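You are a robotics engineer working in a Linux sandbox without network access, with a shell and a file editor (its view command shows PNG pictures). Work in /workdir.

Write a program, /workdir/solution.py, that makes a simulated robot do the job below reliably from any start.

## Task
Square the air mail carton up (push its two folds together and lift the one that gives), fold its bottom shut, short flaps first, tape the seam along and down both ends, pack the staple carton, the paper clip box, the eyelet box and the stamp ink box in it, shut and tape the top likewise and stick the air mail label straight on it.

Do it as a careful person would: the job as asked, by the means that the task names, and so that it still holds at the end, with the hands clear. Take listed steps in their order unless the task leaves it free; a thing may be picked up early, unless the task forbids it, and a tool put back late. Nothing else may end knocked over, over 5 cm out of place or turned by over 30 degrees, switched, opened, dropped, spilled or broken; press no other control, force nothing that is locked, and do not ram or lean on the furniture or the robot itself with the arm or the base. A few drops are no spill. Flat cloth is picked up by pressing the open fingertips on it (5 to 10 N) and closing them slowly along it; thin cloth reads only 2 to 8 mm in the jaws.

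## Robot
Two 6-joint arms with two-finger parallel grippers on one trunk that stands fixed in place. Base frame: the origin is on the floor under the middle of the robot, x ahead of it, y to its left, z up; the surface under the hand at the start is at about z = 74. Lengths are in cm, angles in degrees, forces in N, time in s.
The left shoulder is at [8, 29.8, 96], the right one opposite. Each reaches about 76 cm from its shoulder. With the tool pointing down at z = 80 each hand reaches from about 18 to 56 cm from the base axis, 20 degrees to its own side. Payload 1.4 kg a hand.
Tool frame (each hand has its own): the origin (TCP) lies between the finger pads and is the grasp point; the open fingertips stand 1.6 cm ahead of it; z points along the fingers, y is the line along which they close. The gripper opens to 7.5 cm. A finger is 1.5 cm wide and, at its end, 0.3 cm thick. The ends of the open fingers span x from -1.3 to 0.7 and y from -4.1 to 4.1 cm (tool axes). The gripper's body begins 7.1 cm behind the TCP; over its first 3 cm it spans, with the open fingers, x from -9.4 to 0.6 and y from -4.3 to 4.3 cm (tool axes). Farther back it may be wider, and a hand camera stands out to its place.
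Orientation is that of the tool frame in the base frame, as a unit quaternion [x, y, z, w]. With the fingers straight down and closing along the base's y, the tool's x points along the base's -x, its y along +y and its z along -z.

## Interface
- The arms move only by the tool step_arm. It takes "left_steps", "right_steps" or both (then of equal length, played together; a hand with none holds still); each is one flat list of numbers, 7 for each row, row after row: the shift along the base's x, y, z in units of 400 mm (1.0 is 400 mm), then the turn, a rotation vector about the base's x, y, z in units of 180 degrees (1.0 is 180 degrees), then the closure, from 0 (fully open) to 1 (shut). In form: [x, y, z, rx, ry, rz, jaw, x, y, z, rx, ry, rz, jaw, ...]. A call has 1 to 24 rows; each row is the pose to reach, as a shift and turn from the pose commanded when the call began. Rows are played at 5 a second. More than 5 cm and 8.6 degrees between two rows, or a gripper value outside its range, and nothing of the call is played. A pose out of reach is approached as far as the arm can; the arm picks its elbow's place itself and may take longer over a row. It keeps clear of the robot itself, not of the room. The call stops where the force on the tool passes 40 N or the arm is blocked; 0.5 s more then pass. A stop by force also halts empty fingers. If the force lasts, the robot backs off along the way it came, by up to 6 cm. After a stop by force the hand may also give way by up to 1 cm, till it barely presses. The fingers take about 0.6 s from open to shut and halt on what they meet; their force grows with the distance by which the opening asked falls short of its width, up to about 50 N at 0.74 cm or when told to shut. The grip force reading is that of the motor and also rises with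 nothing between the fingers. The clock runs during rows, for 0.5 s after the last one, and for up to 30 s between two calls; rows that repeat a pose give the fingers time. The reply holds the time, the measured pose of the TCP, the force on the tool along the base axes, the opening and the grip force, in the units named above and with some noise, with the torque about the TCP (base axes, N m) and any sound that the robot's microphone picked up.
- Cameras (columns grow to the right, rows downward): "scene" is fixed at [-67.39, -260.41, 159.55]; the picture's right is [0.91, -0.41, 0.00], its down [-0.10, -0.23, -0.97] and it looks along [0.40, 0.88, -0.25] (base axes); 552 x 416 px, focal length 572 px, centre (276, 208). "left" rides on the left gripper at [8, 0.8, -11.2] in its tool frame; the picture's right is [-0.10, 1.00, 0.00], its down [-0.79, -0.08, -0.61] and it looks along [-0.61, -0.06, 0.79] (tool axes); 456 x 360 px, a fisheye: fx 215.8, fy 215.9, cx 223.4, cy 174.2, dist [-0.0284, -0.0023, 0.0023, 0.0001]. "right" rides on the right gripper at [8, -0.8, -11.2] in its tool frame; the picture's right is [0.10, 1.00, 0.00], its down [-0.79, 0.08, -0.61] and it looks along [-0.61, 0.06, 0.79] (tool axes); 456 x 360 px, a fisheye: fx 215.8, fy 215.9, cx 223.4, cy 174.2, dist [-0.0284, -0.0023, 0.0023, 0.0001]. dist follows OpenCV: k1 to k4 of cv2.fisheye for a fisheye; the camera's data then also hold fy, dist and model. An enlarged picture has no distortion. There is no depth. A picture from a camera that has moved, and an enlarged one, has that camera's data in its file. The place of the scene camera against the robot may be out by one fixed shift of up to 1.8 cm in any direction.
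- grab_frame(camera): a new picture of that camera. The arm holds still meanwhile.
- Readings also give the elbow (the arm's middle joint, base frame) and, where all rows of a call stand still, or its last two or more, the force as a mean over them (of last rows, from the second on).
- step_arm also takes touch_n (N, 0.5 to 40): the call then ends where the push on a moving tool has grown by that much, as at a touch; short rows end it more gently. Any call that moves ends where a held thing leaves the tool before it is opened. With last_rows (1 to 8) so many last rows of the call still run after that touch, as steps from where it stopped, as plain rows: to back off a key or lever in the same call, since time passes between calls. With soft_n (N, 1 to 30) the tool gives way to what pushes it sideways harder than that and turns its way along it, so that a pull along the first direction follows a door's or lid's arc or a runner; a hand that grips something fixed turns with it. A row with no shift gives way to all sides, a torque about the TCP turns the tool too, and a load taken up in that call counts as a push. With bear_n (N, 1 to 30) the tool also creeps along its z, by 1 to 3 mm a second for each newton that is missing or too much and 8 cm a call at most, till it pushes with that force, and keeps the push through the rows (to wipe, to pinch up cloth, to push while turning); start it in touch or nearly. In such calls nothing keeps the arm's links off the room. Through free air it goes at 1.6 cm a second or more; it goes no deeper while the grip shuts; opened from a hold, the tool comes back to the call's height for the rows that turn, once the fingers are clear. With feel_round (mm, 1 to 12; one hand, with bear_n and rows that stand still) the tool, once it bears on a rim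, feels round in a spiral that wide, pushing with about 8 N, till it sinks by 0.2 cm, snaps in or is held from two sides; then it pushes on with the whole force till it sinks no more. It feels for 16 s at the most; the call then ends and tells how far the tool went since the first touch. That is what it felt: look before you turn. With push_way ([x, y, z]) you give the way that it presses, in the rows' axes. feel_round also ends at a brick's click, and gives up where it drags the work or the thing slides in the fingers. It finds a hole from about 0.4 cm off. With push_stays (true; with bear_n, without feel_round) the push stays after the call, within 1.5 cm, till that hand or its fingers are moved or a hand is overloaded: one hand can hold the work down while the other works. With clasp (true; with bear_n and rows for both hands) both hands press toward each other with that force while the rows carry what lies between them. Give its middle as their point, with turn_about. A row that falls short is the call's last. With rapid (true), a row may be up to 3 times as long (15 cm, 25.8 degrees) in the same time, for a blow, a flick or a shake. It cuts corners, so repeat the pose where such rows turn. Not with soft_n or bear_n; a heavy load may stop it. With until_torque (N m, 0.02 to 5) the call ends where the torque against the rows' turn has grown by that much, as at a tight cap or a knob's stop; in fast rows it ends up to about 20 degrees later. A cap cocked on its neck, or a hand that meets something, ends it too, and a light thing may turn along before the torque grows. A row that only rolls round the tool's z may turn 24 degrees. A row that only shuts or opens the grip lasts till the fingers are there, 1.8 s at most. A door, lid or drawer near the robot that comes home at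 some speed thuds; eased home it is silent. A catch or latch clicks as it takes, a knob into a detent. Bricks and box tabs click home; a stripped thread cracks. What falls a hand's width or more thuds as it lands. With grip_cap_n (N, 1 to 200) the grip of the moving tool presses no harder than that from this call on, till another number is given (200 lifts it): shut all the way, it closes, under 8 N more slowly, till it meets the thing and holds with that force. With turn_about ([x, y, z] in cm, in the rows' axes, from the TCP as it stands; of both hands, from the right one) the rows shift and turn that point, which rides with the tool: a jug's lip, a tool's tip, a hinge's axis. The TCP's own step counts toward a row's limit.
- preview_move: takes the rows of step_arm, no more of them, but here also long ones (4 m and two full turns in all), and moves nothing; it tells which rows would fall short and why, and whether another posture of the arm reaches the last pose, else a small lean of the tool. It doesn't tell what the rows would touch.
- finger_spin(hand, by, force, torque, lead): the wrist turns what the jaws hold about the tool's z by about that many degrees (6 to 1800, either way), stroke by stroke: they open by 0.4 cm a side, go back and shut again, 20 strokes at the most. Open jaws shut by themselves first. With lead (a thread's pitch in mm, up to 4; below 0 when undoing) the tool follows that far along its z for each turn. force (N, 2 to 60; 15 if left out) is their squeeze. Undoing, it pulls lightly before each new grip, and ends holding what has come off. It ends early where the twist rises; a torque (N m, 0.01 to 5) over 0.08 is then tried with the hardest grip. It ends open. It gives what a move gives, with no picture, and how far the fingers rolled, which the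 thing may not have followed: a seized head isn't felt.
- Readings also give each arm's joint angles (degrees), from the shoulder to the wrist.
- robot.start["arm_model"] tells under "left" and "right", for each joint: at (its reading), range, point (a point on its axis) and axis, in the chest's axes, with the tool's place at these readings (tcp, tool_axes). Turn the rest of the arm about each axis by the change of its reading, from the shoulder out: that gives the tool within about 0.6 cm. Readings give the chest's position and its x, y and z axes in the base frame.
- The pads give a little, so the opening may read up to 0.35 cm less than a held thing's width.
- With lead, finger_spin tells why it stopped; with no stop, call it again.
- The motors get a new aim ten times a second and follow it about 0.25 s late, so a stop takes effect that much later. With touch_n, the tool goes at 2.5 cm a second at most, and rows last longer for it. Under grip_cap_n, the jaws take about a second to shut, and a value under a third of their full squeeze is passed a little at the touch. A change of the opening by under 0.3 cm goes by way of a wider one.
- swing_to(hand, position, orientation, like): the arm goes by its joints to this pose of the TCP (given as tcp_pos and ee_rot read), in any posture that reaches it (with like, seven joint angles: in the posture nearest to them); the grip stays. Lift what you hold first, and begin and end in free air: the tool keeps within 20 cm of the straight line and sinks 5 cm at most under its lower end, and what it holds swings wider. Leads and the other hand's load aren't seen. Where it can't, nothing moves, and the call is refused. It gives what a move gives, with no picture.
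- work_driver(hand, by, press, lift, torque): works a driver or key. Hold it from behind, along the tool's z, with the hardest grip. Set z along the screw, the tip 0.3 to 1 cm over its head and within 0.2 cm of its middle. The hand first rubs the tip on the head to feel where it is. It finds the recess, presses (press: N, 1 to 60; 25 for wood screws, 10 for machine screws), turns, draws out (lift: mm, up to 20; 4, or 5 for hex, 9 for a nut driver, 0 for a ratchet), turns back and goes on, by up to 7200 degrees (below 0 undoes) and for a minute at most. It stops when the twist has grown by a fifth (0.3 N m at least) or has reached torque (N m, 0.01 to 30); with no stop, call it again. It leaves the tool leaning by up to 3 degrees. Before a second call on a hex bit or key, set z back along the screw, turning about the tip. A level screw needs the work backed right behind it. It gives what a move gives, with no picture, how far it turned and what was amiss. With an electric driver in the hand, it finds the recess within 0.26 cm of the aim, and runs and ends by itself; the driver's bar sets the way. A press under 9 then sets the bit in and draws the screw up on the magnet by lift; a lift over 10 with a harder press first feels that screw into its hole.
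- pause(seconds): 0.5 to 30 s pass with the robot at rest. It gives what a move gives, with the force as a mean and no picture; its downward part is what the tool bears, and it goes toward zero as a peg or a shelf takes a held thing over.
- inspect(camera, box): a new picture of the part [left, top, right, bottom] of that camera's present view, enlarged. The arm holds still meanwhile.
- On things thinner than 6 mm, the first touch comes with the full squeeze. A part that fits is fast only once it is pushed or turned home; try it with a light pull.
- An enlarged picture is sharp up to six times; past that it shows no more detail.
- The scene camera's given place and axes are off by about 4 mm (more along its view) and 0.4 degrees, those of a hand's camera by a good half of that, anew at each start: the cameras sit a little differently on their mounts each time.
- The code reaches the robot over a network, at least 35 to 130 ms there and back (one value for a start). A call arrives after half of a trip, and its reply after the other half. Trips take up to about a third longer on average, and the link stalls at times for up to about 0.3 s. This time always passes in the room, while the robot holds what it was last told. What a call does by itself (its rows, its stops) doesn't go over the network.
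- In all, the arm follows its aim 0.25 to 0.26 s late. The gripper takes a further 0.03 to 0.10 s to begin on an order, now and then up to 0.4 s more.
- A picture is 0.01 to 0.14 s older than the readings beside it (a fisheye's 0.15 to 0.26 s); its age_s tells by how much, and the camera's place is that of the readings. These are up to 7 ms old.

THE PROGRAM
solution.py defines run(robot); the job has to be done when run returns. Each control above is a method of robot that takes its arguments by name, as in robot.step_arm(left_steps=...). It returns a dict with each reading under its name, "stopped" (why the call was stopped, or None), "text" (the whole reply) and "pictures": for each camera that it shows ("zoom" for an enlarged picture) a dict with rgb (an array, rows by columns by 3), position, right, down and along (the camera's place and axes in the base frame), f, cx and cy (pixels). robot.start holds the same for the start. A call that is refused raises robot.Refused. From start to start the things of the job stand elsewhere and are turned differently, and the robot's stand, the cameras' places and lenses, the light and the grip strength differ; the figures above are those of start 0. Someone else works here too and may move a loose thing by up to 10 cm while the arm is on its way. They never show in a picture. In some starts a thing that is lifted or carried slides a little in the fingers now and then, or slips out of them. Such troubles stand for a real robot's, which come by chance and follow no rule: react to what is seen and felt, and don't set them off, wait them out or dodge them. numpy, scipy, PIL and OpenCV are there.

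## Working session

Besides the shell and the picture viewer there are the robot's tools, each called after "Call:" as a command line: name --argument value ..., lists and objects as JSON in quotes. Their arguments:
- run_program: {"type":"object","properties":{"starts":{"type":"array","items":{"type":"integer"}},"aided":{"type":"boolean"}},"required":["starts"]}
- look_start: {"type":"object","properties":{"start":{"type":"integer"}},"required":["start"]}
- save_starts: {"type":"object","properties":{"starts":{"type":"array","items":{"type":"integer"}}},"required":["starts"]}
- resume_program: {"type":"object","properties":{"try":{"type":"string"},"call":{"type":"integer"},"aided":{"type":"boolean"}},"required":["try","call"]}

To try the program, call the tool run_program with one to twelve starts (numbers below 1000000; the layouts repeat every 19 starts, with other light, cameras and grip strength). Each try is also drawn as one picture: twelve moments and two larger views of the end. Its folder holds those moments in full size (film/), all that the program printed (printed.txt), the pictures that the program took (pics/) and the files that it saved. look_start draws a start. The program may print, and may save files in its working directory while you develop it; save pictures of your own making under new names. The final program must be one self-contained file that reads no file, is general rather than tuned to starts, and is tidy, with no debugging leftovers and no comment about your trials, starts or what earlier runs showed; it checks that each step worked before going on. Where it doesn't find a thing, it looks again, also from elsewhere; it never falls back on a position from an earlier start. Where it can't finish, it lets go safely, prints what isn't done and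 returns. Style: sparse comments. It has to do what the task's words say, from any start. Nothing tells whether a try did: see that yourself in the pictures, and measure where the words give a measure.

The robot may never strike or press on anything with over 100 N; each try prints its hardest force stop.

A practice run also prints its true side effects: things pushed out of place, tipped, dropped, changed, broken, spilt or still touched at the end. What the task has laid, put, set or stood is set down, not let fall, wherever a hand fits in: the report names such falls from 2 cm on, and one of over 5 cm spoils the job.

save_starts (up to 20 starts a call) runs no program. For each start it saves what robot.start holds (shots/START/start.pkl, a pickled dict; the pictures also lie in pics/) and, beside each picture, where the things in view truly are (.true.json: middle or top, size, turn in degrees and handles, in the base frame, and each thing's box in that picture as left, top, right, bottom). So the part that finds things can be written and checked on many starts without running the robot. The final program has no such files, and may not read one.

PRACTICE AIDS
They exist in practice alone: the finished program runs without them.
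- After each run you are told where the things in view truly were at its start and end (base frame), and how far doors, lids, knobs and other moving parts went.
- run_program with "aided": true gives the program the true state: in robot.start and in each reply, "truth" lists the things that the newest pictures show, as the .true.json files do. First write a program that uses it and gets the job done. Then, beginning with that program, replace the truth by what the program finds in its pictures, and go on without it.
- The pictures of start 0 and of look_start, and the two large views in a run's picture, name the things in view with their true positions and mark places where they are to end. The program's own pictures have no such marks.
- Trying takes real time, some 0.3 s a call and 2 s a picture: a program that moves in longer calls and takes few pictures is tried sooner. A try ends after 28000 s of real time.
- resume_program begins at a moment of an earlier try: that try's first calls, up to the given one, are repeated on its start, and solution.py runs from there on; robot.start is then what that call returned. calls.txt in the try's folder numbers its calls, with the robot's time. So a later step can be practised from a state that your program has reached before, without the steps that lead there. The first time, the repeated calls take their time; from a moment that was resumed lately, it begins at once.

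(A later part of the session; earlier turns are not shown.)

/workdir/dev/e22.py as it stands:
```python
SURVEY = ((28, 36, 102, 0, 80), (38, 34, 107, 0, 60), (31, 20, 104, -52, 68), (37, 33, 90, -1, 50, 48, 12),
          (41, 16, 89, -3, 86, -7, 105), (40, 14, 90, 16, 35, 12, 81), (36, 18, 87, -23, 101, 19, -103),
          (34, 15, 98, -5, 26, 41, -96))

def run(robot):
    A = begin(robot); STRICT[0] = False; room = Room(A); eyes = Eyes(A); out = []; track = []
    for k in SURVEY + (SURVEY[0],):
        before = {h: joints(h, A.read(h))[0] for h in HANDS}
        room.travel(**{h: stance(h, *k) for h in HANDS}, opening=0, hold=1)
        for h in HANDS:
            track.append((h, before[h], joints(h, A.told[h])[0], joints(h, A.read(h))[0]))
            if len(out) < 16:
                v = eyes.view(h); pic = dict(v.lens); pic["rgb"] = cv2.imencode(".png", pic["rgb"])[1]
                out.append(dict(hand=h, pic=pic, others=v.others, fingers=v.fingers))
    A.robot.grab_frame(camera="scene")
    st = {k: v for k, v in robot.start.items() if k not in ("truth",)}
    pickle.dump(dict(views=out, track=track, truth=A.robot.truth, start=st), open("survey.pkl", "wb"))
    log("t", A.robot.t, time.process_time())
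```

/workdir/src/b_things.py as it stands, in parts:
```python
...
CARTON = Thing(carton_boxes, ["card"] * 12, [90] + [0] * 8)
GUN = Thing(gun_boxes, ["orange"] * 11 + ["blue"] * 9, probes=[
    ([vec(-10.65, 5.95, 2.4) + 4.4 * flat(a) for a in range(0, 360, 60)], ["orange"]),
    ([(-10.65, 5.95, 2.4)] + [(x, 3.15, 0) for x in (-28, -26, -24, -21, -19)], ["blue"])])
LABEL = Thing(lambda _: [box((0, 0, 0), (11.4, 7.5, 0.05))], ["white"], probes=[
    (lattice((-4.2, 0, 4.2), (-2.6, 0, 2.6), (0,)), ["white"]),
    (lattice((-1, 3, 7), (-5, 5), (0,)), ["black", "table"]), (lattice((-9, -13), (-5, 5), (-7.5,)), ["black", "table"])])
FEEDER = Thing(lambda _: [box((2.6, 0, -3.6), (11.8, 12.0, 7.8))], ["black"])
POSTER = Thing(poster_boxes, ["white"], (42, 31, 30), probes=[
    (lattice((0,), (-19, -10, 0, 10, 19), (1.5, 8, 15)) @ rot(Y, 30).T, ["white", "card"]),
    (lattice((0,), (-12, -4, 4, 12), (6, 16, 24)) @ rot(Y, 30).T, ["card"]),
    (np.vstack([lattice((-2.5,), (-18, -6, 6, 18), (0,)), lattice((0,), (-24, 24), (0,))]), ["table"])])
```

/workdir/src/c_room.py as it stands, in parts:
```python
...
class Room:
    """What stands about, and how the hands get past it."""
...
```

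Call:
run_program --starts '[19,20,21,22,23,24,25,26,27,28]' --aided true

```text
start 19: the program ran to its end; ended at 39 s after 28 calls; force stops 0; side effects: none; picture: runs/043_start19/film.png
truly, at the start (base frame, cm): air mail carton middle [40.4, 1.4, 74.2], turned -58.0 degrees; staple carton middle [49.0, 23.6, 75.5], turned -156.0 degrees; air mail carton inside top [36.6, -1.0, 81.3], turned -58.0 degrees; paper clip box middle [36.1, 44.4, 75.2], turned -136.0 degrees; eyelet box middle [49.4, 41.7, 75.4], turned 97.0 degrees; stamp ink box middle [58.1, 33.5, 75.7], turned -85.0 degrees; air mail label middle [56.2, -54.6, 81.5], turned -69.0 degrees; air mail carton left bottom flap middle [31.6, 0.0, 74.8], turned to 0.0 degrees (shut 90.0, open 0.0); air mail carton front bottom flap middle [33.1, -3.2, 74.2], turned to 0.0 degrees (shut 90.0, open 0.0); air mail carton back bottom flap middle [40.5, -15.0, 75.1], turned to 0.0 degrees (shut 90.0, open 0.0); air mail carton left wall middle [38.6, 4.4, 74.8], turned to 2.0 degrees (shut 90.0, open 0.0); air mail carton right bottom flap middle [42.7, -17.8, 74.4], turned to -0.0 degrees (shut 90.0, open 0.0); air mail carton back wall middle [47.8, -10.5, 75.1], turned to 178.0 degrees (shut 90.0, open 0.0); air mail carton right wall middle [49.7, -13.5, 74.4], turned to 2.0 degrees (shut 90.0, open 0.0); air mail carton left top flap middle [45.6, 8.7, 74.8], turned to 0.0 degrees (shut 90.0, open 0.0); air mail carton front top flap middle [47.8, 5.9, 74.2], turned to 0.0 degrees (shut 90.0, open 0.0)
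truly, at the end (base frame, cm): air mail carton middle [40.4, 1.4, 74.2], turned -58.0 degrees; staple carton middle [49.0, 23.6, 75.5], turned -156.0 degrees; air mail carton inside top [36.6, -1.0, 81.3], turned -58.0 degrees; paper clip box middle [36.1, 44.4, 75.2], turned -136.0 degrees; eyelet box middle [49.4, 41.7, 75.4], turned 97.0 degrees; stamp ink box middle [58.1, 33.5, 75.7], turned -85.0 degrees; air mail label middle [56.2, -54.6, 81.5], turned -69.0 degrees; blue tape gun middle [50.5, -36.3, 76.9], turned 1.0 degrees; air mail carton right bottom flap middle [42.7, -17.8, 74.4], turned to -0.0 degrees (shut 90.0, open 0.0); air mail carton back bottom flap middle [40.5, -15.0, 75.1], turned to 0.0 degrees (shut 90.0, open 0.0); air mail carton right wall middle [49.7, -13.5, 74.4], turned to 2.0 degrees (shut 90.0, open 0.0); air mail carton back wall middle [47.8, -10.5, 75.1], turned to 178.0 degrees (shut 90.0, open 0.0); air mail carton left top flap middle [45.6, 8.7, 74.8], turned to 0.0 degrees (shut 90.0, open 0.0); air mail carton front bottom flap middle [33.1, -3.2, 74.2], turned to 0.0 degrees (shut 90.0, open 0.0); air mail carton left wall middle [38.6, 4.4, 74.8], turned to 2.0 degrees (shut 90.0, open 0.0); label feeder middle [58.6, -53.7, 77.7], turned -69.0 degrees
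truly, parts that move: air mail carton left bottom flap turns from 90 (shut) to 0 (open) degrees: 0 at the start, 0 to 0 on the way, 0 at the end; air mail carton front bottom flap turns from 90 (shut) to 0 (open) degrees: 0 at the start, 0 to 0 on the way, 0 at the end; air mail carton back bottom flap turns from 90 (shut) to 0 (open) degrees: 0 at the start, 0 to 0 on the way, 0 at the end; air mail carton left wall turns from 90 (shut) to 0 (open) degrees: 2 at the start, 2 to 2 on the way, 2 at the end; air mail carton right bottom flap turns from 90 (shut) to 0 (open) degrees: -0 at the start, -0 to -0 on the way, -0 at the end; air mail carton back wall turns from 90 (shut) to 0 (open) degrees: 178 at the start, 178 to 178 on the way, 178 at the end; air mail carton right wall turns from 90 (shut) to 0 (open) degrees: 2 at the start, 2 to 2 on the way, 2 at the end; air mail carton left top flap turns from 90 (shut) to 0 (open) degrees: 0 at the start, 0 to 0 on the way, 0 at the end

start 20: the program ran to its end; ended at 39 s after 28 calls; force stops 0; side effects: none; picture: runs/043_start20/film.png
truly, at the start (base frame, cm): air mail carton middle [25.1, 15.2, 74.2], turned -92.0 degrees; staple carton middle [22.6, 43.0, 75.5], turned -120.0 degrees; air mail carton inside top [20.6, 15.3, 81.3], turned -92.0 degrees; paper clip box middle [33.1, 40.1, 75.2], turned 62.0 degrees; eyelet box middle [50.4, 22.4, 75.4], turned -125.0 degrees; stamp ink box middle [46.8, 35.6, 75.7], turned -136.0 degrees; air mail label middle [43.5, -40.0, 81.5], turned -90.0 degrees; air mail carton back wall middle [24.7, 1.2, 75.1], turned to 178.0 degrees (shut 90.0, open 0.0); air mail carton back top flap middle [33.3, 0.9, 75.1], turned to 0.0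 degrees (shut 90.0, open 0.0); air mail carton left wall middle [25.2, 18.7, 74.8], turned to 2.0 degrees (shut 90.0, open 0.0); air mail carton back bottom flap middle [16.0, 1.4, 75.1], turned to 0.0 degrees (shut 90.0, open 0.0); air mail carton left top flap middle [33.4, 18.4, 74.8], turned to 0.0 degrees (shut 90.0, open 0.0); air mail carton left bottom flap middle [17.0, 18.9, 74.8], turned to 0.0 degrees (shut 90.0, open 0.0); air mail carton front top flap middle [33.7, 14.9, 74.2], turned to 0.0 degrees (shut 90.0, open 0.0); air mail carton front bottom flap middle [16.5, 15.4, 74.2], turned to 0.0 degrees (shut 90.0, open 0.0); blue tape gun middle [29.9, -26.6, 76.9], turned 10.0 degrees
truly, at the end (base frame, cm): staple carton middle [22.6, 43.0, 75.5], turned -120.0 degrees; air mail carton inside top [20.6, 15.3, 81.3], turned -92.0 degrees; paper clip box middle [33.1, 40.1, 75.2], turned 62.0 degrees; eyelet box middle [50.4, 22.4, 75.4], turned -125.0 degrees; stamp ink box middle [46.8, 35.6, 75.7], turned -136.0 degrees; air mail label middle [43.5, -40.0, 81.5], turned -90.0 degrees; blue tape gun middle [29.9, -26.6, 76.9], turned 10.0 degrees; label feeder middle [46.1, -40.0, 77.7], turned -90.0 degrees; air mail carton left wall middle [25.2, 18.7, 74.8], turned to 2.0 degrees (shut 90.0, open 0.0); air mail carton left top flap middle [33.4, 18.4, 74.8], turned to 0.0 degrees (shut 90.0, open 0.0); air mail carton left bottom flap middle [17.0, 18.9, 74.8], turned to 0.0 degrees (shut 90.0, open 0.0); air mail carton front top flap middle [33.7, 14.9, 74.2], turned to 0.0 degrees (shut 90.0, open 0.0); air mail carton front bottom flap middle [16.5, 15.4, 74.2], turned to 0.0 degrees (shut 90.0, open 0.0); air mail carton right top flap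 middle [32.8, -2.6, 74.4], turned to -0.0 degrees (shut 90.0, open 0.0); air mail carton right wall middle [24.6, -2.3, 74.4], turned to 2.0 degrees (shut 90.0, open 0.0); air mail carton back wall middle [24.7, 1.2, 75.1], turned to 178.0 degrees (shut 90.0, open 0.0)
truly, parts that move: air mail carton back wall turns from 90 (shut) to 0 (open) degrees: 178 at the start, 178 to 178 on the way, 178 at the end; air mail carton back top flap turns from 90 (shut) to 0 (open) degrees: 0 at the start, 0 to 0 on the way, 0 at the end; air mail carton left wall turns from 90 (shut) to 0 (open) degrees: 2 at the start, 2 to 2 on the way, 2 at the end; air mail carton back bottom flap turns from 90 (shut) to 0 (open) degrees: 0 at the start, 0 to 0 on the way, 0 at the end; air mail carton left top flap turns from 90 (shut) to 0 (open) degrees: 0 at the start, 0 to 0 on the way, 0 at the end; air mail carton left bottom flap turns from 90 (shut) to 0 (open) degrees: 0 at the start, 0 to 0 on the way, 0 at the end; air mail carton front top flap turns from 90 (shut) to 0 (open) degrees: 0 at the start, 0 to 0 on the way, 0 at the end; air mail carton front bottom flap turns from 90 (shut) to 0 (open) degrees: 0 at the start, 0 to 0 on the way, 0 at the end

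start 21: the program ran to its end; ended at 39 s after 28 calls; force stops 0; side effects: none; picture: runs/043_start21/film.png
truly, at the start (base frame, cm): air mail carton middle [46.5, 9.7, 74.2], turned -44.0 degrees; staple carton middle [38.7, 27.3, 75.5], turned 158.0 degrees; air mail carton inside top [43.3, 6.5, 81.3], turned -44.0 degrees; paper clip box middle [44.6, 41.4, 75.2], turned 88.0 degrees; eyelet box middle [53.0, 29.4, 75.4], turned -172.0 degrees; stamp ink box middle [67.6, 33.5, 75.7], turned 0.0 degrees; air mail label middle [49.5, -43.1, 81.5], turned -82.0 degrees; air mail carton left bottom flap middle [38.2, 6.2, 74.8], turned to 0.0 degrees (shut 90.0, open 0.0); air mail carton front bottom flap middle [40.4, 3.5, 74.2], turned to 0.0 degrees (shut 90.0, open 0.0); air mail carton left wall middle [43.9, 12.1, 74.8], turned to 2.0 degrees (shut 90.0, open 0.0); air mail carton left top flap middle [49.7, 18.0, 74.8], turned to 0.0 degrees (shut 90.0, open 0.0); air mail carton back bottom flap middle [50.4, -6.3, 75.1], turned to 0.0 degrees (shut 90.0, open 0.0); air mail carton front top flap middle [52.5, 15.8, 74.2], turned to 0.0 degrees (shut 90.0, open 0.0); air mail carton right bottom flap middle [53.2, -8.5, 74.4], turned to -0.0 degrees (shut 90.0, open 0.0); air mail carton back wall middle [56.4, -0.1, 75.1], turned to 178.0 degrees (shut 90.0, open 0.0); blue tape gun middle [53.4, -24.6, 76.9], turned 11.0 degrees
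truly, at the end (base frame, cm): air mail carton middle [46.5, 9.7, 74.2], turned -44.0 degrees; staple carton middle [38.7, 27.3, 75.5], turned 158.0 degrees; air mail carton inside top [43.3, 6.5, 81.3], turned -44.0 degrees; paper clip box middle [44.6, 41.4, 75.2], turned 88.0 degrees; eyelet box middle [53.0, 29.4, 75.4], turned -172.0 degrees; stamp ink box middle [67.6, 33.5, 75.7], turned 0.0 degrees; air mail label middle [49.5, -43.1, 81.5], turned -82.0 degrees; label feeder middle [52.0, -42.8, 77.7], turned -82.0 degrees; air mail carton left top flap middle [49.7, 18.0, 74.8], turned to 0.0 degrees (shut 90.0, open 0.0); air mail carton left wall middle [43.9, 12.1, 74.8], turned to 2.0 degrees (shut 90.0, open 0.0); blue tape gun middle [53.4, -24.6, 76.9], turned 11.0 degrees; air mail carton left bottom flap middle [38.2, 6.2, 74.8], turned to 0.0 degrees (shut 90.0, open 0.0); air mail carton front top flap middle [52.5, 15.8, 74.2], turned to 0.0 degrees (shut 90.0, open 0.0); air mail carton front bottom flap middle [40.4, 3.5, 74.2], turned to 0.0 degrees (shut 90.0, open 0.0)
truly, parts that move: air mail carton left bottom flap turns from 90 (shut) to 0 (open) degrees: 0 at the start, 0 to 0 on the way, 0 at the end; air mail carton front bottom flap turns from 90 (shut) to 0 (open) degrees: 0 at the start, 0 to 0 on the way, 0 at the end; air mail carton left wall turns from 90 (shut) to 0 (open) degrees: 2 at the start, 2 to 2 on the way, 2 at the end; air mail carton left top flap turns from 90 (shut) to 0 (open) degrees: 0 at the start, 0 to 0 on the way, 0 at the end; air mail carton back bottom flap turns from 90 (shut) to 0 (open) degrees: 0 at the start, 0 to 0 on the way, 0 at the end; air mail carton front top flap turns from 90 (shut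) to 0 (open) degrees: 0 at the start, 0 to 0 on the way, 0 at the end; air mail carton right bottom flap turns from 90 (shut) to 0 (open) degrees: -0 at the start, -0 to -0 on the way, -0 at the end; air mail carton back wall turns from 90 (shut) to 0 (open) degrees: 178 at the start, 178 to 178 on the way, 178 at the end

start 22: the program ran to its end; ended at 38 s after 28 calls; force stops 0; side effects: none; picture: runs/043_start22/film.png
truly, at the start (base frame, cm): staple carton middle [55.9, 44.6, 75.5], turned -71.0 degrees; air mail carton inside top [51.3, 5.8, 81.3], turned -138.0 degrees; paper clip box middle [34.8, 41.2, 75.2], turned -31.0 degrees; eyelet box middle [31.6, 26.9, 75.4], turned 94.0 degrees; stamp ink box middle [63.4, 28.2, 75.7], turned -180.0 degrees; air mail label middle [58.5, -50.0, 81.5], turned -90.0 degrees; air mail carton back bottom flap middle [38.1, -0.4, 75.1], turned to 0.0 degrees (shut 90.0, open 0.0); air mail carton right wall middle [41.2, -9.2, 74.4], turned to 2.0 degrees (shut 90.0, open 0.0); air mail carton back wall middle [43.8, -6.9, 75.1], turned to 178.0 degrees (shut 90.0, open 0.0); air mail carton right top flap middle [46.7, -15.3, 74.4], turned to -0.0 degrees (shut 90.0, open 0.0); air mail carton back top flap middle [49.6, -13.3, 75.1], turned to 0.0 degrees (shut 90.0, open 0.0); air mail carton front bottom flap middle [48.5, 8.9, 74.2], turned to 0.0 degrees (shut 90.0, open 0.0); air mail carton left bottom flap middle [51.4, 10.9, 74.8], turned to 0.0 degrees (shut 90.0, open 0.0); air mail carton left wall middle [56.9, 4.8, 74.8], turned to 2.0 degrees (shut 90.0, open 0.0); blue tape gun middle [44.9, -36.6, 76.9], turned 10.0 degrees; air mail carton front top flap middle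 [60.0, -4.0, 74.2], turned to 0.0 degrees (shut 90.0, open 0.0)
truly, at the end (base frame, cm): staple carton middle [55.9, 44.6, 75.5], turned -71.0 degrees; air mail carton inside top [51.3, 5.8, 81.3], turned -138.0 degrees; paper clip box middle [34.8, 41.2, 75.2], turned -31.0 degrees; eyelet box middle [31.6, 26.9, 75.4], turned 94.0 degrees; stamp ink box middle [63.4, 28.2, 75.7], turned -180.0 degrees; air mail label middle [58.5, -50.0, 81.5], turned -90.0 degrees; blue tape gun middle [44.9, -36.6, 76.9], turned 10.0 degrees; air mail carton right top flap middle [46.7, -15.3, 74.4], turned to -0.0 degrees (shut 90.0, open 0.0); air mail carton right wall middle [41.2, -9.2, 74.4], turned to 2.0 degrees (shut 90.0, open 0.0); air mail carton back top flap middle [49.6, -13.3, 75.1], turned to 0.0 degrees (shut 90.0, open 0.0); air mail carton back wall middle [43.8, -6.9, 75.1], turned to 178.0 degrees (shut 90.0, open 0.0); air mail carton right bottom flap middle [35.7, -3.0, 74.4], turned to -0.0 degrees (shut 90.0, open 0.0); air mail carton left bottom flap middle [51.4, 10.9, 74.8], turned to 0.0 degrees (shut 90.0, open 0.0); air mail carton front bottom flap middle [48.5, 8.9, 74.2], turned to 0.0 degrees (shut 90.0, open 0.0); label feeder middle [61.1, -50.0, 77.7], turned -90.0 degrees; air mail carton back bottom flap middle [38.1, -0.4, 75.1], turned to 0.0 degrees (shut 90.0, open 0.0)
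truly, parts that move: air mail carton back bottom flap turns from 90 (shut) to 0 (open) degrees: 0 at the start, 0 to 0 on the way, 0 at the end; air mail carton right wall turns from 90 (shut) to 0 (open) degrees: 2 at the start, 2 to 2 on the way, 2 at the end; air mail carton back wall turns from 90 (shut) to 0 (open) degrees: 178 at the start, 178 to 178 on the way, 178 at the end; air mail carton right top flap turns from 90 (shut) to 0 (open) degrees: -0 at the start, -0 to -0 on the way, -0 at the end; air mail carton back top flap turns from 90 (shut) to 0 (open) degrees: 0 at the start, 0 to 0 on the way, 0 at the end; air mail carton front bottom flap turns from 90 (shut) to 0 (open) degrees: 0 at the start, 0 to 0 on the way, 0 at the end; air mail carton left bottom flap turns from 90 (shut) to 0 (open) degrees: 0 at the start, 0 to 0 on the way, 0 at the end; air mail carton left wall turns from 90 (shut) to 0 (open) degrees: 2 at the start, 2 to 2 on the way, 2 at the end

start 23: the program ran to its end; ended at 41 s after 28 calls; force stops 0; side effects: none; picture: runs/043_start23/film.png
truly, at the start (base frame, cm): staple carton middle [28.8, 49.4, 75.5], turned -51.0 degrees; air mail carton inside top [35.5, 17.0, 81.3], turned -90.0 degrees; paper clip box middle [38.0, 52.9, 75.2], turned 113.0 degrees; eyelet box middle [51.8, 34.5, 75.4], turned 41.0 degrees; stamp ink box middle [52.1, 46.6, 75.7], turned -137.0 degrees; air mail label middle [53.5, -35.0, 81.5], turned -90.0 degrees; air mail carton back bottom flap middle [31.4, 3.0, 75.1], turned to 0.0 degrees (shut 90.0, open 0.0); air mail carton right bottom flap middle [31.8, -0.5, 74.4], turned to -0.0 degrees (shut 90.0, open 0.0); air mail carton back wall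 middle [40.0, 3.0, 75.1], turned to 178.0 degrees (shut 90.0, open 0.0); air mail carton left bottom flap middle [31.8, 20.5, 74.8], turned to 0.0 degrees (shut 90.0, open 0.0); air mail carton right wall middle [40.0, -0.5, 74.4], turned to 2.0 degrees (shut 90.0, open 0.0); air mail carton front bottom flap middle [31.4, 17.0, 74.2], turned to 0.0 degrees (shut 90.0, open 0.0); air mail carton left wall middle [40.0, 20.5, 74.8], turned to 2.0 degrees (shut 90.0, open 0.0); air mail carton back top flap middle [48.6, 3.0, 75.1], turned to 0.0 degrees (shut 90.0, open 0.0); air mail carton front top flap middle [48.6, 17.0, 74.2], turned to 0.0 degrees (shut 90.0, open 0.0); air mail carton left top flap middle [48.2, 20.5, 74.8], turned to 0.0 degrees (shut 90.0, open 0.0)
truly, at the end (base frame, cm): staple carton middle [28.8, 49.4, 75.5], turned -51.0 degrees; air mail carton inside top [35.5, 17.0, 81.3], turned -90.0 degrees; paper clip box middle [38.0, 52.9, 75.2], turned 113.0 degrees; eyelet box middle [51.8, 34.5, 75.4], turned 41.0 degrees; stamp ink box middle [52.1, 46.6, 75.7], turned -137.0 degrees; air mail label middle [53.5, -35.0, 81.5], turned -90.0 degrees; air mail carton left bottom flap middle [31.8, 20.5, 74.8], turned to 0.0 degrees (shut 90.0, open 0.0); blue tape gun middle [39.9, -21.6, 76.9], turned 10.0 degrees; air mail carton left wall middle [40.0, 20.5, 74.8], turned to 2.0 degrees (shut 90.0, open 0.0); air mail carton front bottom flap middle [31.4, 17.0, 74.2], turned to 0.0 degrees (shut 90.0, open 0.0); air mail carton left top flap middle [48.2, 20.5, 74.8], turned to 0.0 degrees (shut 90.0, open 0.0); label feeder middle [56.1, -35.0, 77.7], turned -90.0 degrees; air mail carton front top flap middle [48.6, 17.0, 74.2],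 turned to 0.0 degrees (shut 90.0, open 0.0); air mail carton back bottom flap middle [31.4, 3.0, 75.1], turned to 0.0 degrees (shut 90.0, open 0.0); air mail carton back wall middle [40.0, 3.0, 75.1], turned to 178.0 degrees (shut 90.0, open 0.0); air mail carton right bottom flap middle [31.8, -0.5, 74.4], turned to -0.0 degrees (shut 90.0, open 0.0)
truly, parts that move: air mail carton back bottom flap turns from 90 (shut) to 0 (open) degrees: 0 at the start, 0 to 0 on the way, 0 at the end; air mail carton right bottom flap turns from 90 (shut) to 0 (open) degrees: -0 at the start, -0 to -0 on the way, -0 at the end; air mail carton back wall turns from 90 (shut) to 0 (open) degrees: 178 at the start, 178 to 178 on the way, 178 at the end; air mail carton left bottom flap turns from 90 (shut) to 0 (open) degrees: 0 at the start, 0 to 0 on the way, 0 at the end; air mail carton right wall turns from 90 (shut) to 0 (open) degrees: 2 at the start, 2 to 2 on the way, 2 at the end; air mail carton front bottom flap turns from 90 (shut) to 0 (open) degrees: 0 at the start, 0 to 0 on the way, 0 at the end; air mail carton left wall turns from 90 (shut) to 0 (open) degrees: 2 at the start, 2 to 2 on the way, 2 at the end; air mail carton back top flap turns from 90 (shut) to 0 (open) degrees: 0 at the start, 0 to 0 on the way, 0 at the end

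start 24: the program ran to its end; ended at 37 s after 28 calls; force stops 0; side effects: none; picture: runs/043_start24/film.png
truly, at the start (base frame, cm): air mail carton middle [35.2, 8.9, 74.2], turned -31.0 degrees; staple carton middle [46.1, 36.9, 75.5], turned 96.0 degrees; air mail carton inside top [32.9, 5.1, 81.3], turned -31.0 degrees; paper clip box middle [24.1, 38.2, 75.2], turned -6.0 degrees; eyelet box middle [47.2, 23.6, 75.4], turned 83.0 degrees; stamp ink box middle [37.8, 45.5, 75.7], turned -73.0 degrees; air mail label middle [57.9, -26.3, 81.5], turned -107.0 degrees; air mail carton left bottom flap middle [27.9, 3.7, 74.8], turned to 0.0 degrees (shut 90.0, open 0.0); air mail carton front bottom flap middle [30.7, 1.5, 74.2], turned to 0.0 degrees (shut 90.0, open 0.0); air mail carton left wall middle [32.2, 10.7, 74.8], turned to 2.0 degrees (shut 90.0, open 0.0); air mail carton back bottom flap middle [42.6, -5.8, 75.1], turned to 0.0 degrees (shut 90.0, open 0.0); blue tape gun middle [35.0, -21.8, 76.9], turned 26.0 degrees; air mail carton back wall middle [47.1, 1.6, 75.1], turned to 178.0 degrees (shut 90.0, open 0.0); air mail carton left top flap middle [36.5, 17.7, 74.8], turned to 0.0 degrees (shut 90.0, open 0.0); air mail carton front top flap middle [39.7, 16.2, 74.2], turned to 0.0 degrees (shut 90.0, open 0.0); air mail carton back top flap middle [51.6, 8.9, 75.1], turned to 0.0 degrees (shut 90.0, open 0.0)
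truly, at the end (base frame, cm): air mail carton middle [35.2, 8.9, 74.2], turned -31.0 degrees; staple carton middle [46.1, 36.9, 75.5], turned 96.0 degrees; air mail carton inside top [32.9, 5.1, 81.3], turned -31.0 degrees; paper clip box middle [24.1, 38.2, 75.2], turned -6.0 degrees; eyelet box middle [47.2, 23.6, 75.4], turned 83.0 degrees; stamp ink box middle [37.8, 45.5, 75.7], turned -73.0 degrees; air mail label middle [57.9, -26.3, 81.5], turned -107.0 degrees; blue tape gun middle [35.0, -21.8, 76.9], turned 26.0 degrees; air mail carton left top flap middle [36.5, 17.7, 74.8], turned to 0.0 degrees (shut 90.0, open 0.0); air mail carton front top flap middle [39.7, 16.2, 74.2], turned to 0.0 degrees (shut 90.0, open 0.0); air mail carton left wall middle [32.2, 10.7, 74.8], turned to 2.0 degrees (shut 90.0, open 0.0); label feeder middle [60.4, -27.0, 77.7], turned -107.0 degrees; air mail carton left bottom flap middle [27.9, 3.7, 74.8], turned to 0.0 degrees (shut 90.0, open 0.0); air mail carton back bottom flap middle [42.6, -5.8, 75.1], turned to 0.0 degrees (shut 90.0, open 0.0); air mail carton right bottom flap middle [45.8, -7.3, 74.4], turned to -0.0 degrees (shut 90.0, open 0.0); air mail carton front bottom flap middle [30.7, 1.5, 74.2], turned to 0.0 degrees (shut 90.0, open 0.0)
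truly, parts that move: air mail carton left bottom flap turns from 90 (shut) to 0 (open) degrees: 0 at the start, 0 to 0 on the way, 0 at the end; air mail carton front bottom flap turns from 90 (shut) to 0 (open) degrees: 0 at the start, 0 to 0 on the way, 0 at the end; air mail carton left wall turns from 90 (shut) to 0 (open) degrees: 2 at the start, 2 to 2 on the way, 2 at the end; air mail carton back bottom flap turns from 90 (shut) to 0 (open) degrees: 0 at the start, 0 to 0 on the way, 0 at the end; air mail carton back wall turns from 90 (shut) to 0 (open) degrees: 178 at the start, 178 to 178 on the way, 178 at the end; air mail carton left top flap turns from 90 (shut) to 0 (open) degrees: 0 at the start, 0 to 0 on the way, 0 at the end; air mail carton front top flap turns from 90 (shut) to 0 (open) degrees: 0 at the start, 0 to 0 on the way, 0 at the end; air mail carton back top flap turns from 90 (shut) to 0 (open) degrees: 0 at the start, 0 to 0 on the way, 0 at the end

start 25: the program ran to its end; ended at 40 s after 28 calls; force stops 0; side effects: none; picture: runs/043_start25/film.png
truly, at the start (base frame, cm): air mail carton middle [32.2, 3.7, 74.2], turned -94.0 degrees; staple carton middle [33.9, 25.0, 75.5], turned 38.0 degrees; air mail carton inside top [27.7, 4.1, 81.3], turned -94.0 degrees; paper clip box middle [60.2, 35.9, 75.2], turned -121.0 degrees; eyelet box middle [28.7, 34.5, 75.4], turned 102.0 degrees; stamp ink box middle [46.0, 52.0, 75.7], turned -17.0 degrees; air mail label middle [57.0, -41.1, 81.5], turned -102.0 degrees; air mail carton back wall middle [31.1, -10.2, 75.1], turned to 178.0 degrees (shut 90.0, open 0.0); air mail carton front bottom flap middle [23.6, 4.4, 74.2], turned to 0.0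 degrees (shut 90.0, open 0.0); air mail carton back bottom flap middle [22.5, -9.6, 75.1], turned to 0.0 degrees (shut 90.0, open 0.0); air mail carton left bottom flap middle [24.2, 7.8, 74.8], turned to 0.0 degrees (shut 90.0, open 0.0); air mail carton left wall middle [32.4, 7.2, 74.8], turned to 2.0 degrees (shut 90.0, open 0.0); air mail carton right bottom flap middle [22.7, -13.1, 74.4], turned to -0.0 degrees (shut 90.0, open 0.0); air mail carton right wall middle [30.9, -13.8, 74.4], turned to 2.0 degrees (shut 90.0, open 0.0); air mail carton front top flap middle [40.8, 3.1, 74.2], turned to 0.0 degrees (shut 90.0, open 0.0); air mail carton back top flap middle [39.8, -10.9, 75.1], turned to 0.0 degrees (shut 90.0, open 0.0)
truly, at the end (base frame, cm): air mail carton middle [32.2, 3.7, 74.2], turned -94.0 degrees; staple carton middle [33.9, 25.0, 75.5], turned 38.0 degrees; air mail carton inside top [27.7, 4.1, 81.3], turned -94.0 degrees; paper clip box middle [60.2, 35.9, 75.2], turned -121.0 degrees; eyelet box middle [28.7, 34.5, 75.4], turned 102.0 degrees; stamp ink box middle [46.0, 52.0, 75.7], turned -17.0 degrees; air mail label middle [57.0, -41.1, 81.5], turned -102.0 degrees; blue tape gun middle [34.1, -30.4, 76.9], turned 15.0 degrees; air mail carton right wall middle [30.9, -13.8, 74.4], turned to 2.0 degrees (shut 90.0, open 0.0); air mail carton right bottom flap middle [22.7, -13.1, 74.4], turned to -0.0 degrees (shut 90.0, open 0.0); air mail carton back wall middle [31.1, -10.2, 75.1], turned to 178.0 degrees (shut 90.0, open 0.0); air mail carton back bottom flap middle [22.5, -9.6, 75.1], turned to 0.0 degrees (shut 90.0, open 0.0); air mail carton back top flap middle [39.8, -10.9, 75.1], turned to 0.0 degrees (shut 90.0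, open 0.0); air mail carton left bottom flap middle [24.2, 7.8, 74.8], turned to 0.0 degrees (shut 90.0, open 0.0); air mail carton left wall middle [32.4, 7.2, 74.8], turned to 2.0 degrees (shut 90.0, open 0.0); label feeder middle [59.5, -41.7, 77.7], turned -102.0 degrees
truly, parts that move: air mail carton back wall turns from 90 (shut) to 0 (open) degrees: 178 at the start, 178 to 178 on the way, 178 at the end; air mail carton front bottom flap turns from 90 (shut) to 0 (open) degrees: 0 at the start, 0 to 0 on the way, 0 at the end; air mail carton back bottom flap turns from 90 (shut) to 0 (open) degrees: 0 at the start, 0 to 0 on the way, 0 at the end; air mail carton left bottom flap turns from 90 (shut) to 0 (open) degrees: 0 at the start, 0 to 0 on the way, 0 at the end; air mail carton left wall turns from 90 (shut) to 0 (open) degrees: 2 at the start, 2 to 2 on the way, 2 at the end; air mail carton right bottom flap turns from 90 (shut) to 0 (open) degrees: -0 at the start, -0 to -0 on the way, -0 at the end; air mail carton right wall turns from 90 (shut) to 0 (open) degrees: 2 at the start, 2 to 2 on the way, 2 at the end; air mail carton front top flap turns from 90 (shut) to 0 (open) degrees: 0 at the start, 0 to 0 on the way, 0 at the end

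start 26: the program ran to its end; ended at 37 s after 28 calls; force stops 0; side effects: none; picture: runs/043_start26/film.png
truly, at the start (base frame, cm): air mail carton middle [30.6, 7.4, 74.2], turned -72.0 degrees; staple carton middle [29.7, 23.6, 75.5], turned -3.0 degrees; air mail carton inside top [26.4, 6.0, 81.3], turned -72.0 degrees; paper clip box middle [55.7, 38.8, 75.2], turned 129.0 degrees; eyelet box middle [45.7, 25.7, 75.4], turned 149.0 degrees; stamp ink box middle [43.5, 36.2, 75.7], turned -28.0 degrees; air mail label middle [58.0, -39.7, 81.5], turned -103.0 degrees; air mail carton back bottom flap middle [26.8, -8.5, 75.1], turned to 0.0 degrees (shut 90.0, open 0.0); air mail carton left top flap middle [37.4, 13.4, 74.8], turned to 0.0 degrees (shut 90.0, open 0.0); air mail carton back wall middle [35.0, -5.8, 75.1], turned to 178.0 degrees (shut 90.0, open 0.0); air mail carton front bottom flap middle [22.4, 4.7, 74.2], turned to 0.0 degrees (shut 90.0, open 0.0); air mail carton front top flap middle [38.8, 10.1, 74.2], turned to 0.0 degrees (shut 90.0, open 0.0); air mail carton left wall middle [29.5, 10.8, 74.8], turned to 2.0 degrees (shut 90.0, open 0.0); air mail carton left bottom flap middle [21.7, 8.2, 74.8], turned to 0.0 degrees (shut 90.0, open 0.0); air mail carton back top flap middle [43.2, -3.1, 75.1], turned to 0.0 degrees (shut 90.0, open 0.0); blue tape gun middle [34.3, -27.3, 76.9], turned 12.0 degrees
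truly, at the end (base frame, cm): air mail carton middle [30.6, 7.4, 74.2], turned -72.0 degrees; staple carton middle [29.7, 23.6, 75.5], turned -3.0 degrees; air mail carton inside top [26.4, 6.0, 81.3], turned -72.0 degrees; paper clip box middle [55.7, 38.8, 75.2], turned 129.0 degrees; eyelet box middle [45.7, 25.7, 75.4], turned 149.0 degrees; stamp ink box middle [43.5, 36.2, 75.7], turned -28.0 degrees; air mail label middle [58.0, -39.7, 81.5], turned -103.0 degrees; blue tape gun middle [34.3, -27.3, 76.9], turned 12.0 degrees; air mail carton left top flap middle [37.4, 13.4, 74.8], turned to 0.0 degrees (shut 90.0, open 0.0); air mail carton left wall middle [29.5, 10.8, 74.8], turned to 2.0 degrees (shut 90.0, open 0.0); air mail carton back bottom flap middle [26.8, -8.5, 75.1], turned to 0.0 degrees (shut 90.0, open 0.0); air mail carton left bottom flap middle [21.7, 8.2, 74.8], turned to 0.0 degrees (shut 90.0, open 0.0); air mail carton front top flap middle [38.8, 10.1, 74.2], turned to 0.0 degrees (shut 90.0, open 0.0); air mail carton back wall middle [35.0, -5.8, 75.1], turned to 178.0 degrees (shut 90.0, open 0.0); label feeder middle [60.5, -40.3, 77.7], turned -103.0 degrees; air mail carton front bottom flap middle [22.4, 4.7, 74.2], turned to 0.0 degrees (shut 90.0, open 0.0)
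truly, parts that move: air mail carton back bottom flap turns from 90 (shut) to 0 (open) degrees: 0 at the start, 0 to 0 on the way, 0 at the end; air mail carton left top flap turns from 90 (shut) to 0 (open) degrees: 0 at the start, 0 to 0 on the way, 0 at the end; air mail carton back wall turns from 90 (shut) to 0 (open) degrees: 178 at the start, 178 to 178 on the way, 178 at the end; air mail carton front bottom flap turns from 90 (shut) to 0 (open) degrees: 0 at the start, 0 to 0 on the way, 0 at the end; air mail carton front top flap turns from 90 (shut) to 0 (open) degrees: 0 at the start, 0 to 0 on the way, 0 at the end; air mail carton left wall turns from 90 (shut) to 0 (open) degrees: 2 at the start, 2 to 2 on the way, 2 at the end; air mail carton left bottom flap turns from 90 (shut) to 0 (open) degrees: 0 at the start, 0 to 0 on the way, 0 at the end; air mail carton back top flap turns from 90 (shut) to 0 (open) degrees: 0 at the start, 0 to 0 on the way, 0 at the end

start 27: the program ran to its end; ended at 41 s after 28 calls; force stops 0; side effects: none; picture: runs/043_start27/film.png
truly, at the start (base frame, cm): staple carton middle [42.9, 44.7, 75.5], turned -176.0 degrees; air mail carton inside top [39.4, 16.3, 81.3], turned -72.0 degrees; paper clip box middle [58.4, 34.5, 75.2], turned 3.0 degrees; eyelet box middle [62.9, 20.1, 75.4], turned 20.0 degrees; stamp ink box middle [28.3, 36.3, 75.7], turned 120.0 degrees; air mail label middle [65.6, -40.5, 81.5], turned -56.0 degrees; air mail carton back bottom flap middle [39.9, 1.7, 75.1], turned to 0.0 degrees (shut 90.0, open 0.0); air mail carton right bottom flap middle [41.4, -1.5, 74.4], turned to -0.0 degrees (shut 90.0, open 0.0); air mail carton front bottom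 flap middle [35.4, 14.9, 74.2], turned to 0.0 degrees (shut 90.0, open 0.0); air mail carton left bottom flap middle [34.7, 18.4, 74.8], turned to 0.0 degrees (shut 90.0, open 0.0); air mail carton back wall middle [48.1, 4.4, 75.1], turned to 178.0 degrees (shut 90.0, open 0.0); air mail carton right wall middle [49.2, 1.0, 74.4], turned to 2.0 degrees (shut 90.0, open 0.0); air mail carton left wall middle [42.5, 21.0, 74.8], turned to 2.0 degrees (shut 90.0, open 0.0); air mail carton back top flap middle [56.3, 7.1, 75.1], turned to 0.0 degrees (shut 90.0, open 0.0); air mail carton right top flap middle [57.0, 3.7, 74.4], turned to -0.0 degrees (shut 90.0, open 0.0); air mail carton left top flap middle [50.3, 23.6, 74.8], turned to 0.0 degrees (shut 90.0, open 0.0)
truly, at the end (base frame, cm): staple carton middle [42.9, 44.7, 75.5], turned -176.0 degrees; air mail carton inside top [39.4, 16.3, 81.3], turned -72.0 degrees; paper clip box middle [58.4, 34.5, 75.2], turned 3.0 degrees; eyelet box middle [62.9, 20.1, 75.4], turned 20.0 degrees; stamp ink box middle [28.3, 36.3, 75.7], turned 120.0 degrees; air mail label middle [65.6, -40.5, 81.5], turned -56.0 degrees; blue tape gun middle [42.1, -29.4, 76.9], turned -1.0 degrees; air mail carton left bottom flap middle [34.7, 18.4, 74.8], turned to 0.0 degrees (shut 90.0, open 0.0); air mail carton left wall middle [42.5, 21.0, 74.8], turned to 2.0 degrees (shut 90.0, open 0.0); air mail carton front bottom flap middle [35.4, 14.9, 74.2], turned to 0.0 degrees (shut 90.0, open 0.0); air mail carton left top flap middle [50.3, 23.6, 74.8], turned to 0.0 degrees (shut 90.0, open 0.0); air mail carton front top flap middle [51.8, 20.4, 74.2], turned to 0.0 degrees (shut 90.0, open 0.0); air mail carton back bottom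 flap middle [39.9, 1.7, 75.1], turned to 0.0 degrees (shut 90.0, open 0.0)
truly, parts that move: air mail carton back bottom flap turns from 90 (shut) to 0 (open) degrees: 0 at the start, 0 to 0 on the way, 0 at the end; air mail carton right bottom flap turns from 90 (shut) to 0 (open) degrees: -0 at the start, -0 to -0 on the way, -0 at the end; air mail carton front bottom flap turns from 90 (shut) to 0 (open) degrees: 0 at the start, 0 to 0 on the way, 0 at the end; air mail carton left bottom flap turns from 90 (shut) to 0 (open) degrees: 0 at the start, 0 to 0 on the way, 0 at the end; air mail carton back wall turns from 90 (shut) to 0 (open) degrees: 178 at the start, 178 to 178 on the way, 178 at the end; air mail carton right wall turns from 90 (shut) to 0 (open) degrees: 2 at the start, 2 to 2 on the way, 2 at the end; air mail carton left wall turns from 90 (shut) to 0 (open) degrees: 2 at the start, 2 to 2 on the way, 2 at the end; air mail carton back top flap turns from 90 (shut) to 0 (open) degrees: 0 at the start, 0 to 0 on the way, 0 at the end

start 28: the program ran to its end; ended at 38 s after 28 calls; force stops 0; side effects: none; picture: runs/043_start28/film.png
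truly, at the start (base frame, cm): air mail carton middle [47.9, 2.1, 74.2], turned -77.0 degrees; staple carton middle [45.9, 19.0, 75.5], turned 29.0 degrees; air mail carton inside top [43.5, 1.1, 81.3], turned -77.0 degrees; paper clip box middle [61.3, 25.3, 75.2], turned -172.0 degrees; eyelet box middle [73.9, 23.0, 75.4], turned 3.0 degrees; stamp ink box middle [49.0, 47.8, 75.7], turned 71.0 degrees; air mail label middle [76.5, -45.4, 81.5], turned -125.0 degrees; air mail carton back bottom flap middle [42.8, -13.5, 75.1], turned to 0.0 degrees (shut 90.0, open 0.0); air mail carton front bottom flap middle [39.5, 0.1, 74.2], turned to 0.0 degrees (shut 90.0, open 0.0); air mail carton right bottom flap middle [43.9, -16.8, 74.4], turned to -0.0 degrees (shut 90.0, open 0.0); air mail carton left bottom flap middle [39.0, 3.6, 74.8], turned to 0.0 degrees (shut 90.0, open 0.0); air mail carton left wall middle [47.1, 5.5, 74.8], turned to 2.0 degrees (shut 90.0, open 0.0); air mail carton back wall middle [51.1, -11.5, 75.1], turned to 178.0 degrees (shut 90.0, open 0.0); air mail carton right wall middle [52.0, -14.9, 74.4], turned to 2.0 degrees (shut 90.0, open 0.0); air mail carton left top flap middle [55.1, 7.5, 74.8], turned to 0.0 degrees (shut 90.0, open 0.0); air mail carton back top flap middle [59.5, -9.5, 75.1], turned to 0.0 degrees (shut 90.0, open 0.0)
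truly, at the end (base frame, cm): air mail carton middle [47.9, 2.1, 74.2], turned -77.0 degrees; staple carton middle [45.9, 19.0, 75.5], turned 29.0 degrees; air mail carton inside top [43.5, 1.1, 81.3], turned -77.0 degrees; paper clip box middle [61.3, 25.3, 75.2], turned -172.0 degrees; eyelet box middle [73.9, 23.0, 75.4], turned 3.0 degrees; stamp ink box middle [49.0, 47.8, 75.7], turned 71.0 degrees; air mail label middle [76.5, -45.4, 81.5], turned -125.0 degrees; blue tape gun middle [52.1, -40.3, 76.9], turned 1.0 degrees; air mail carton right bottom flap middle [43.9, -16.8, 74.4], turned to -0.0 degrees (shut 90.0, open 0.0); air mail carton back bottom flap middle [42.8, -13.5, 75.1], turned to 0.0 degrees (shut 90.0, open 0.0); air mail carton right wall middle [52.0, -14.9, 74.4], turned to 2.0 degrees (shut 90.0, open 0.0); air mail carton back wall middle [51.1, -11.5, 75.1], turned to 178.0 degrees (shut 90.0, open 0.0); air mail carton left bottom flap middle [39.0, 3.6, 74.8], turned to 0.0 degrees (shut 90.0, open 0.0); air mail carton left wall middle [47.1, 5.5, 74.8], turned to 2.0 degrees (shut 90.0, open 0.0)
truly, parts that move: air mail carton back bottom flap turns from 90 (shut) to 0 (open) degrees: 0 at the start, 0 to 0 on the way, 0 at the end; air mail carton front bottom flap turns from 90 (shut) to 0 (open) degrees: 0 at the start, 0 to 0 on the way, 0 at the end; air mail carton right bottom flap turns from 90 (shut) to 0 (open) degrees: -0 at the start, -0 to -0 on the way, -0 at the end; air mail carton left bottom flap turns from 90 (shut) to 0 (open) degrees: 0 at the start, 0 to 0 on the way, 0 at the end; air mail carton left wall turns from 90 (shut) to 0 (open) degrees: 2 at the start, 2 to 2 on the way, 2 at the end;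 air mail carton back wall turns from 90 (shut) to 0 (open) degrees: 178 at the start, 178 to 178 on the way, 178 at the end; air mail carton right wall turns from 90 (shut) to 0 (open) degrees: 2 at the start, 2 to 2 on the way, 2 at the end; air mail carton left top flap turns from 90 (shut) to 0 (open) degrees: 0 at the start, 0 to 0 on the way, 0 at the end
```

```bash
cd /workdir
git add -A >/dev/null; git commit -qm "vision, room" ; echo ok
```

```text
okbash: git: command not found
bash: git: command not found
```

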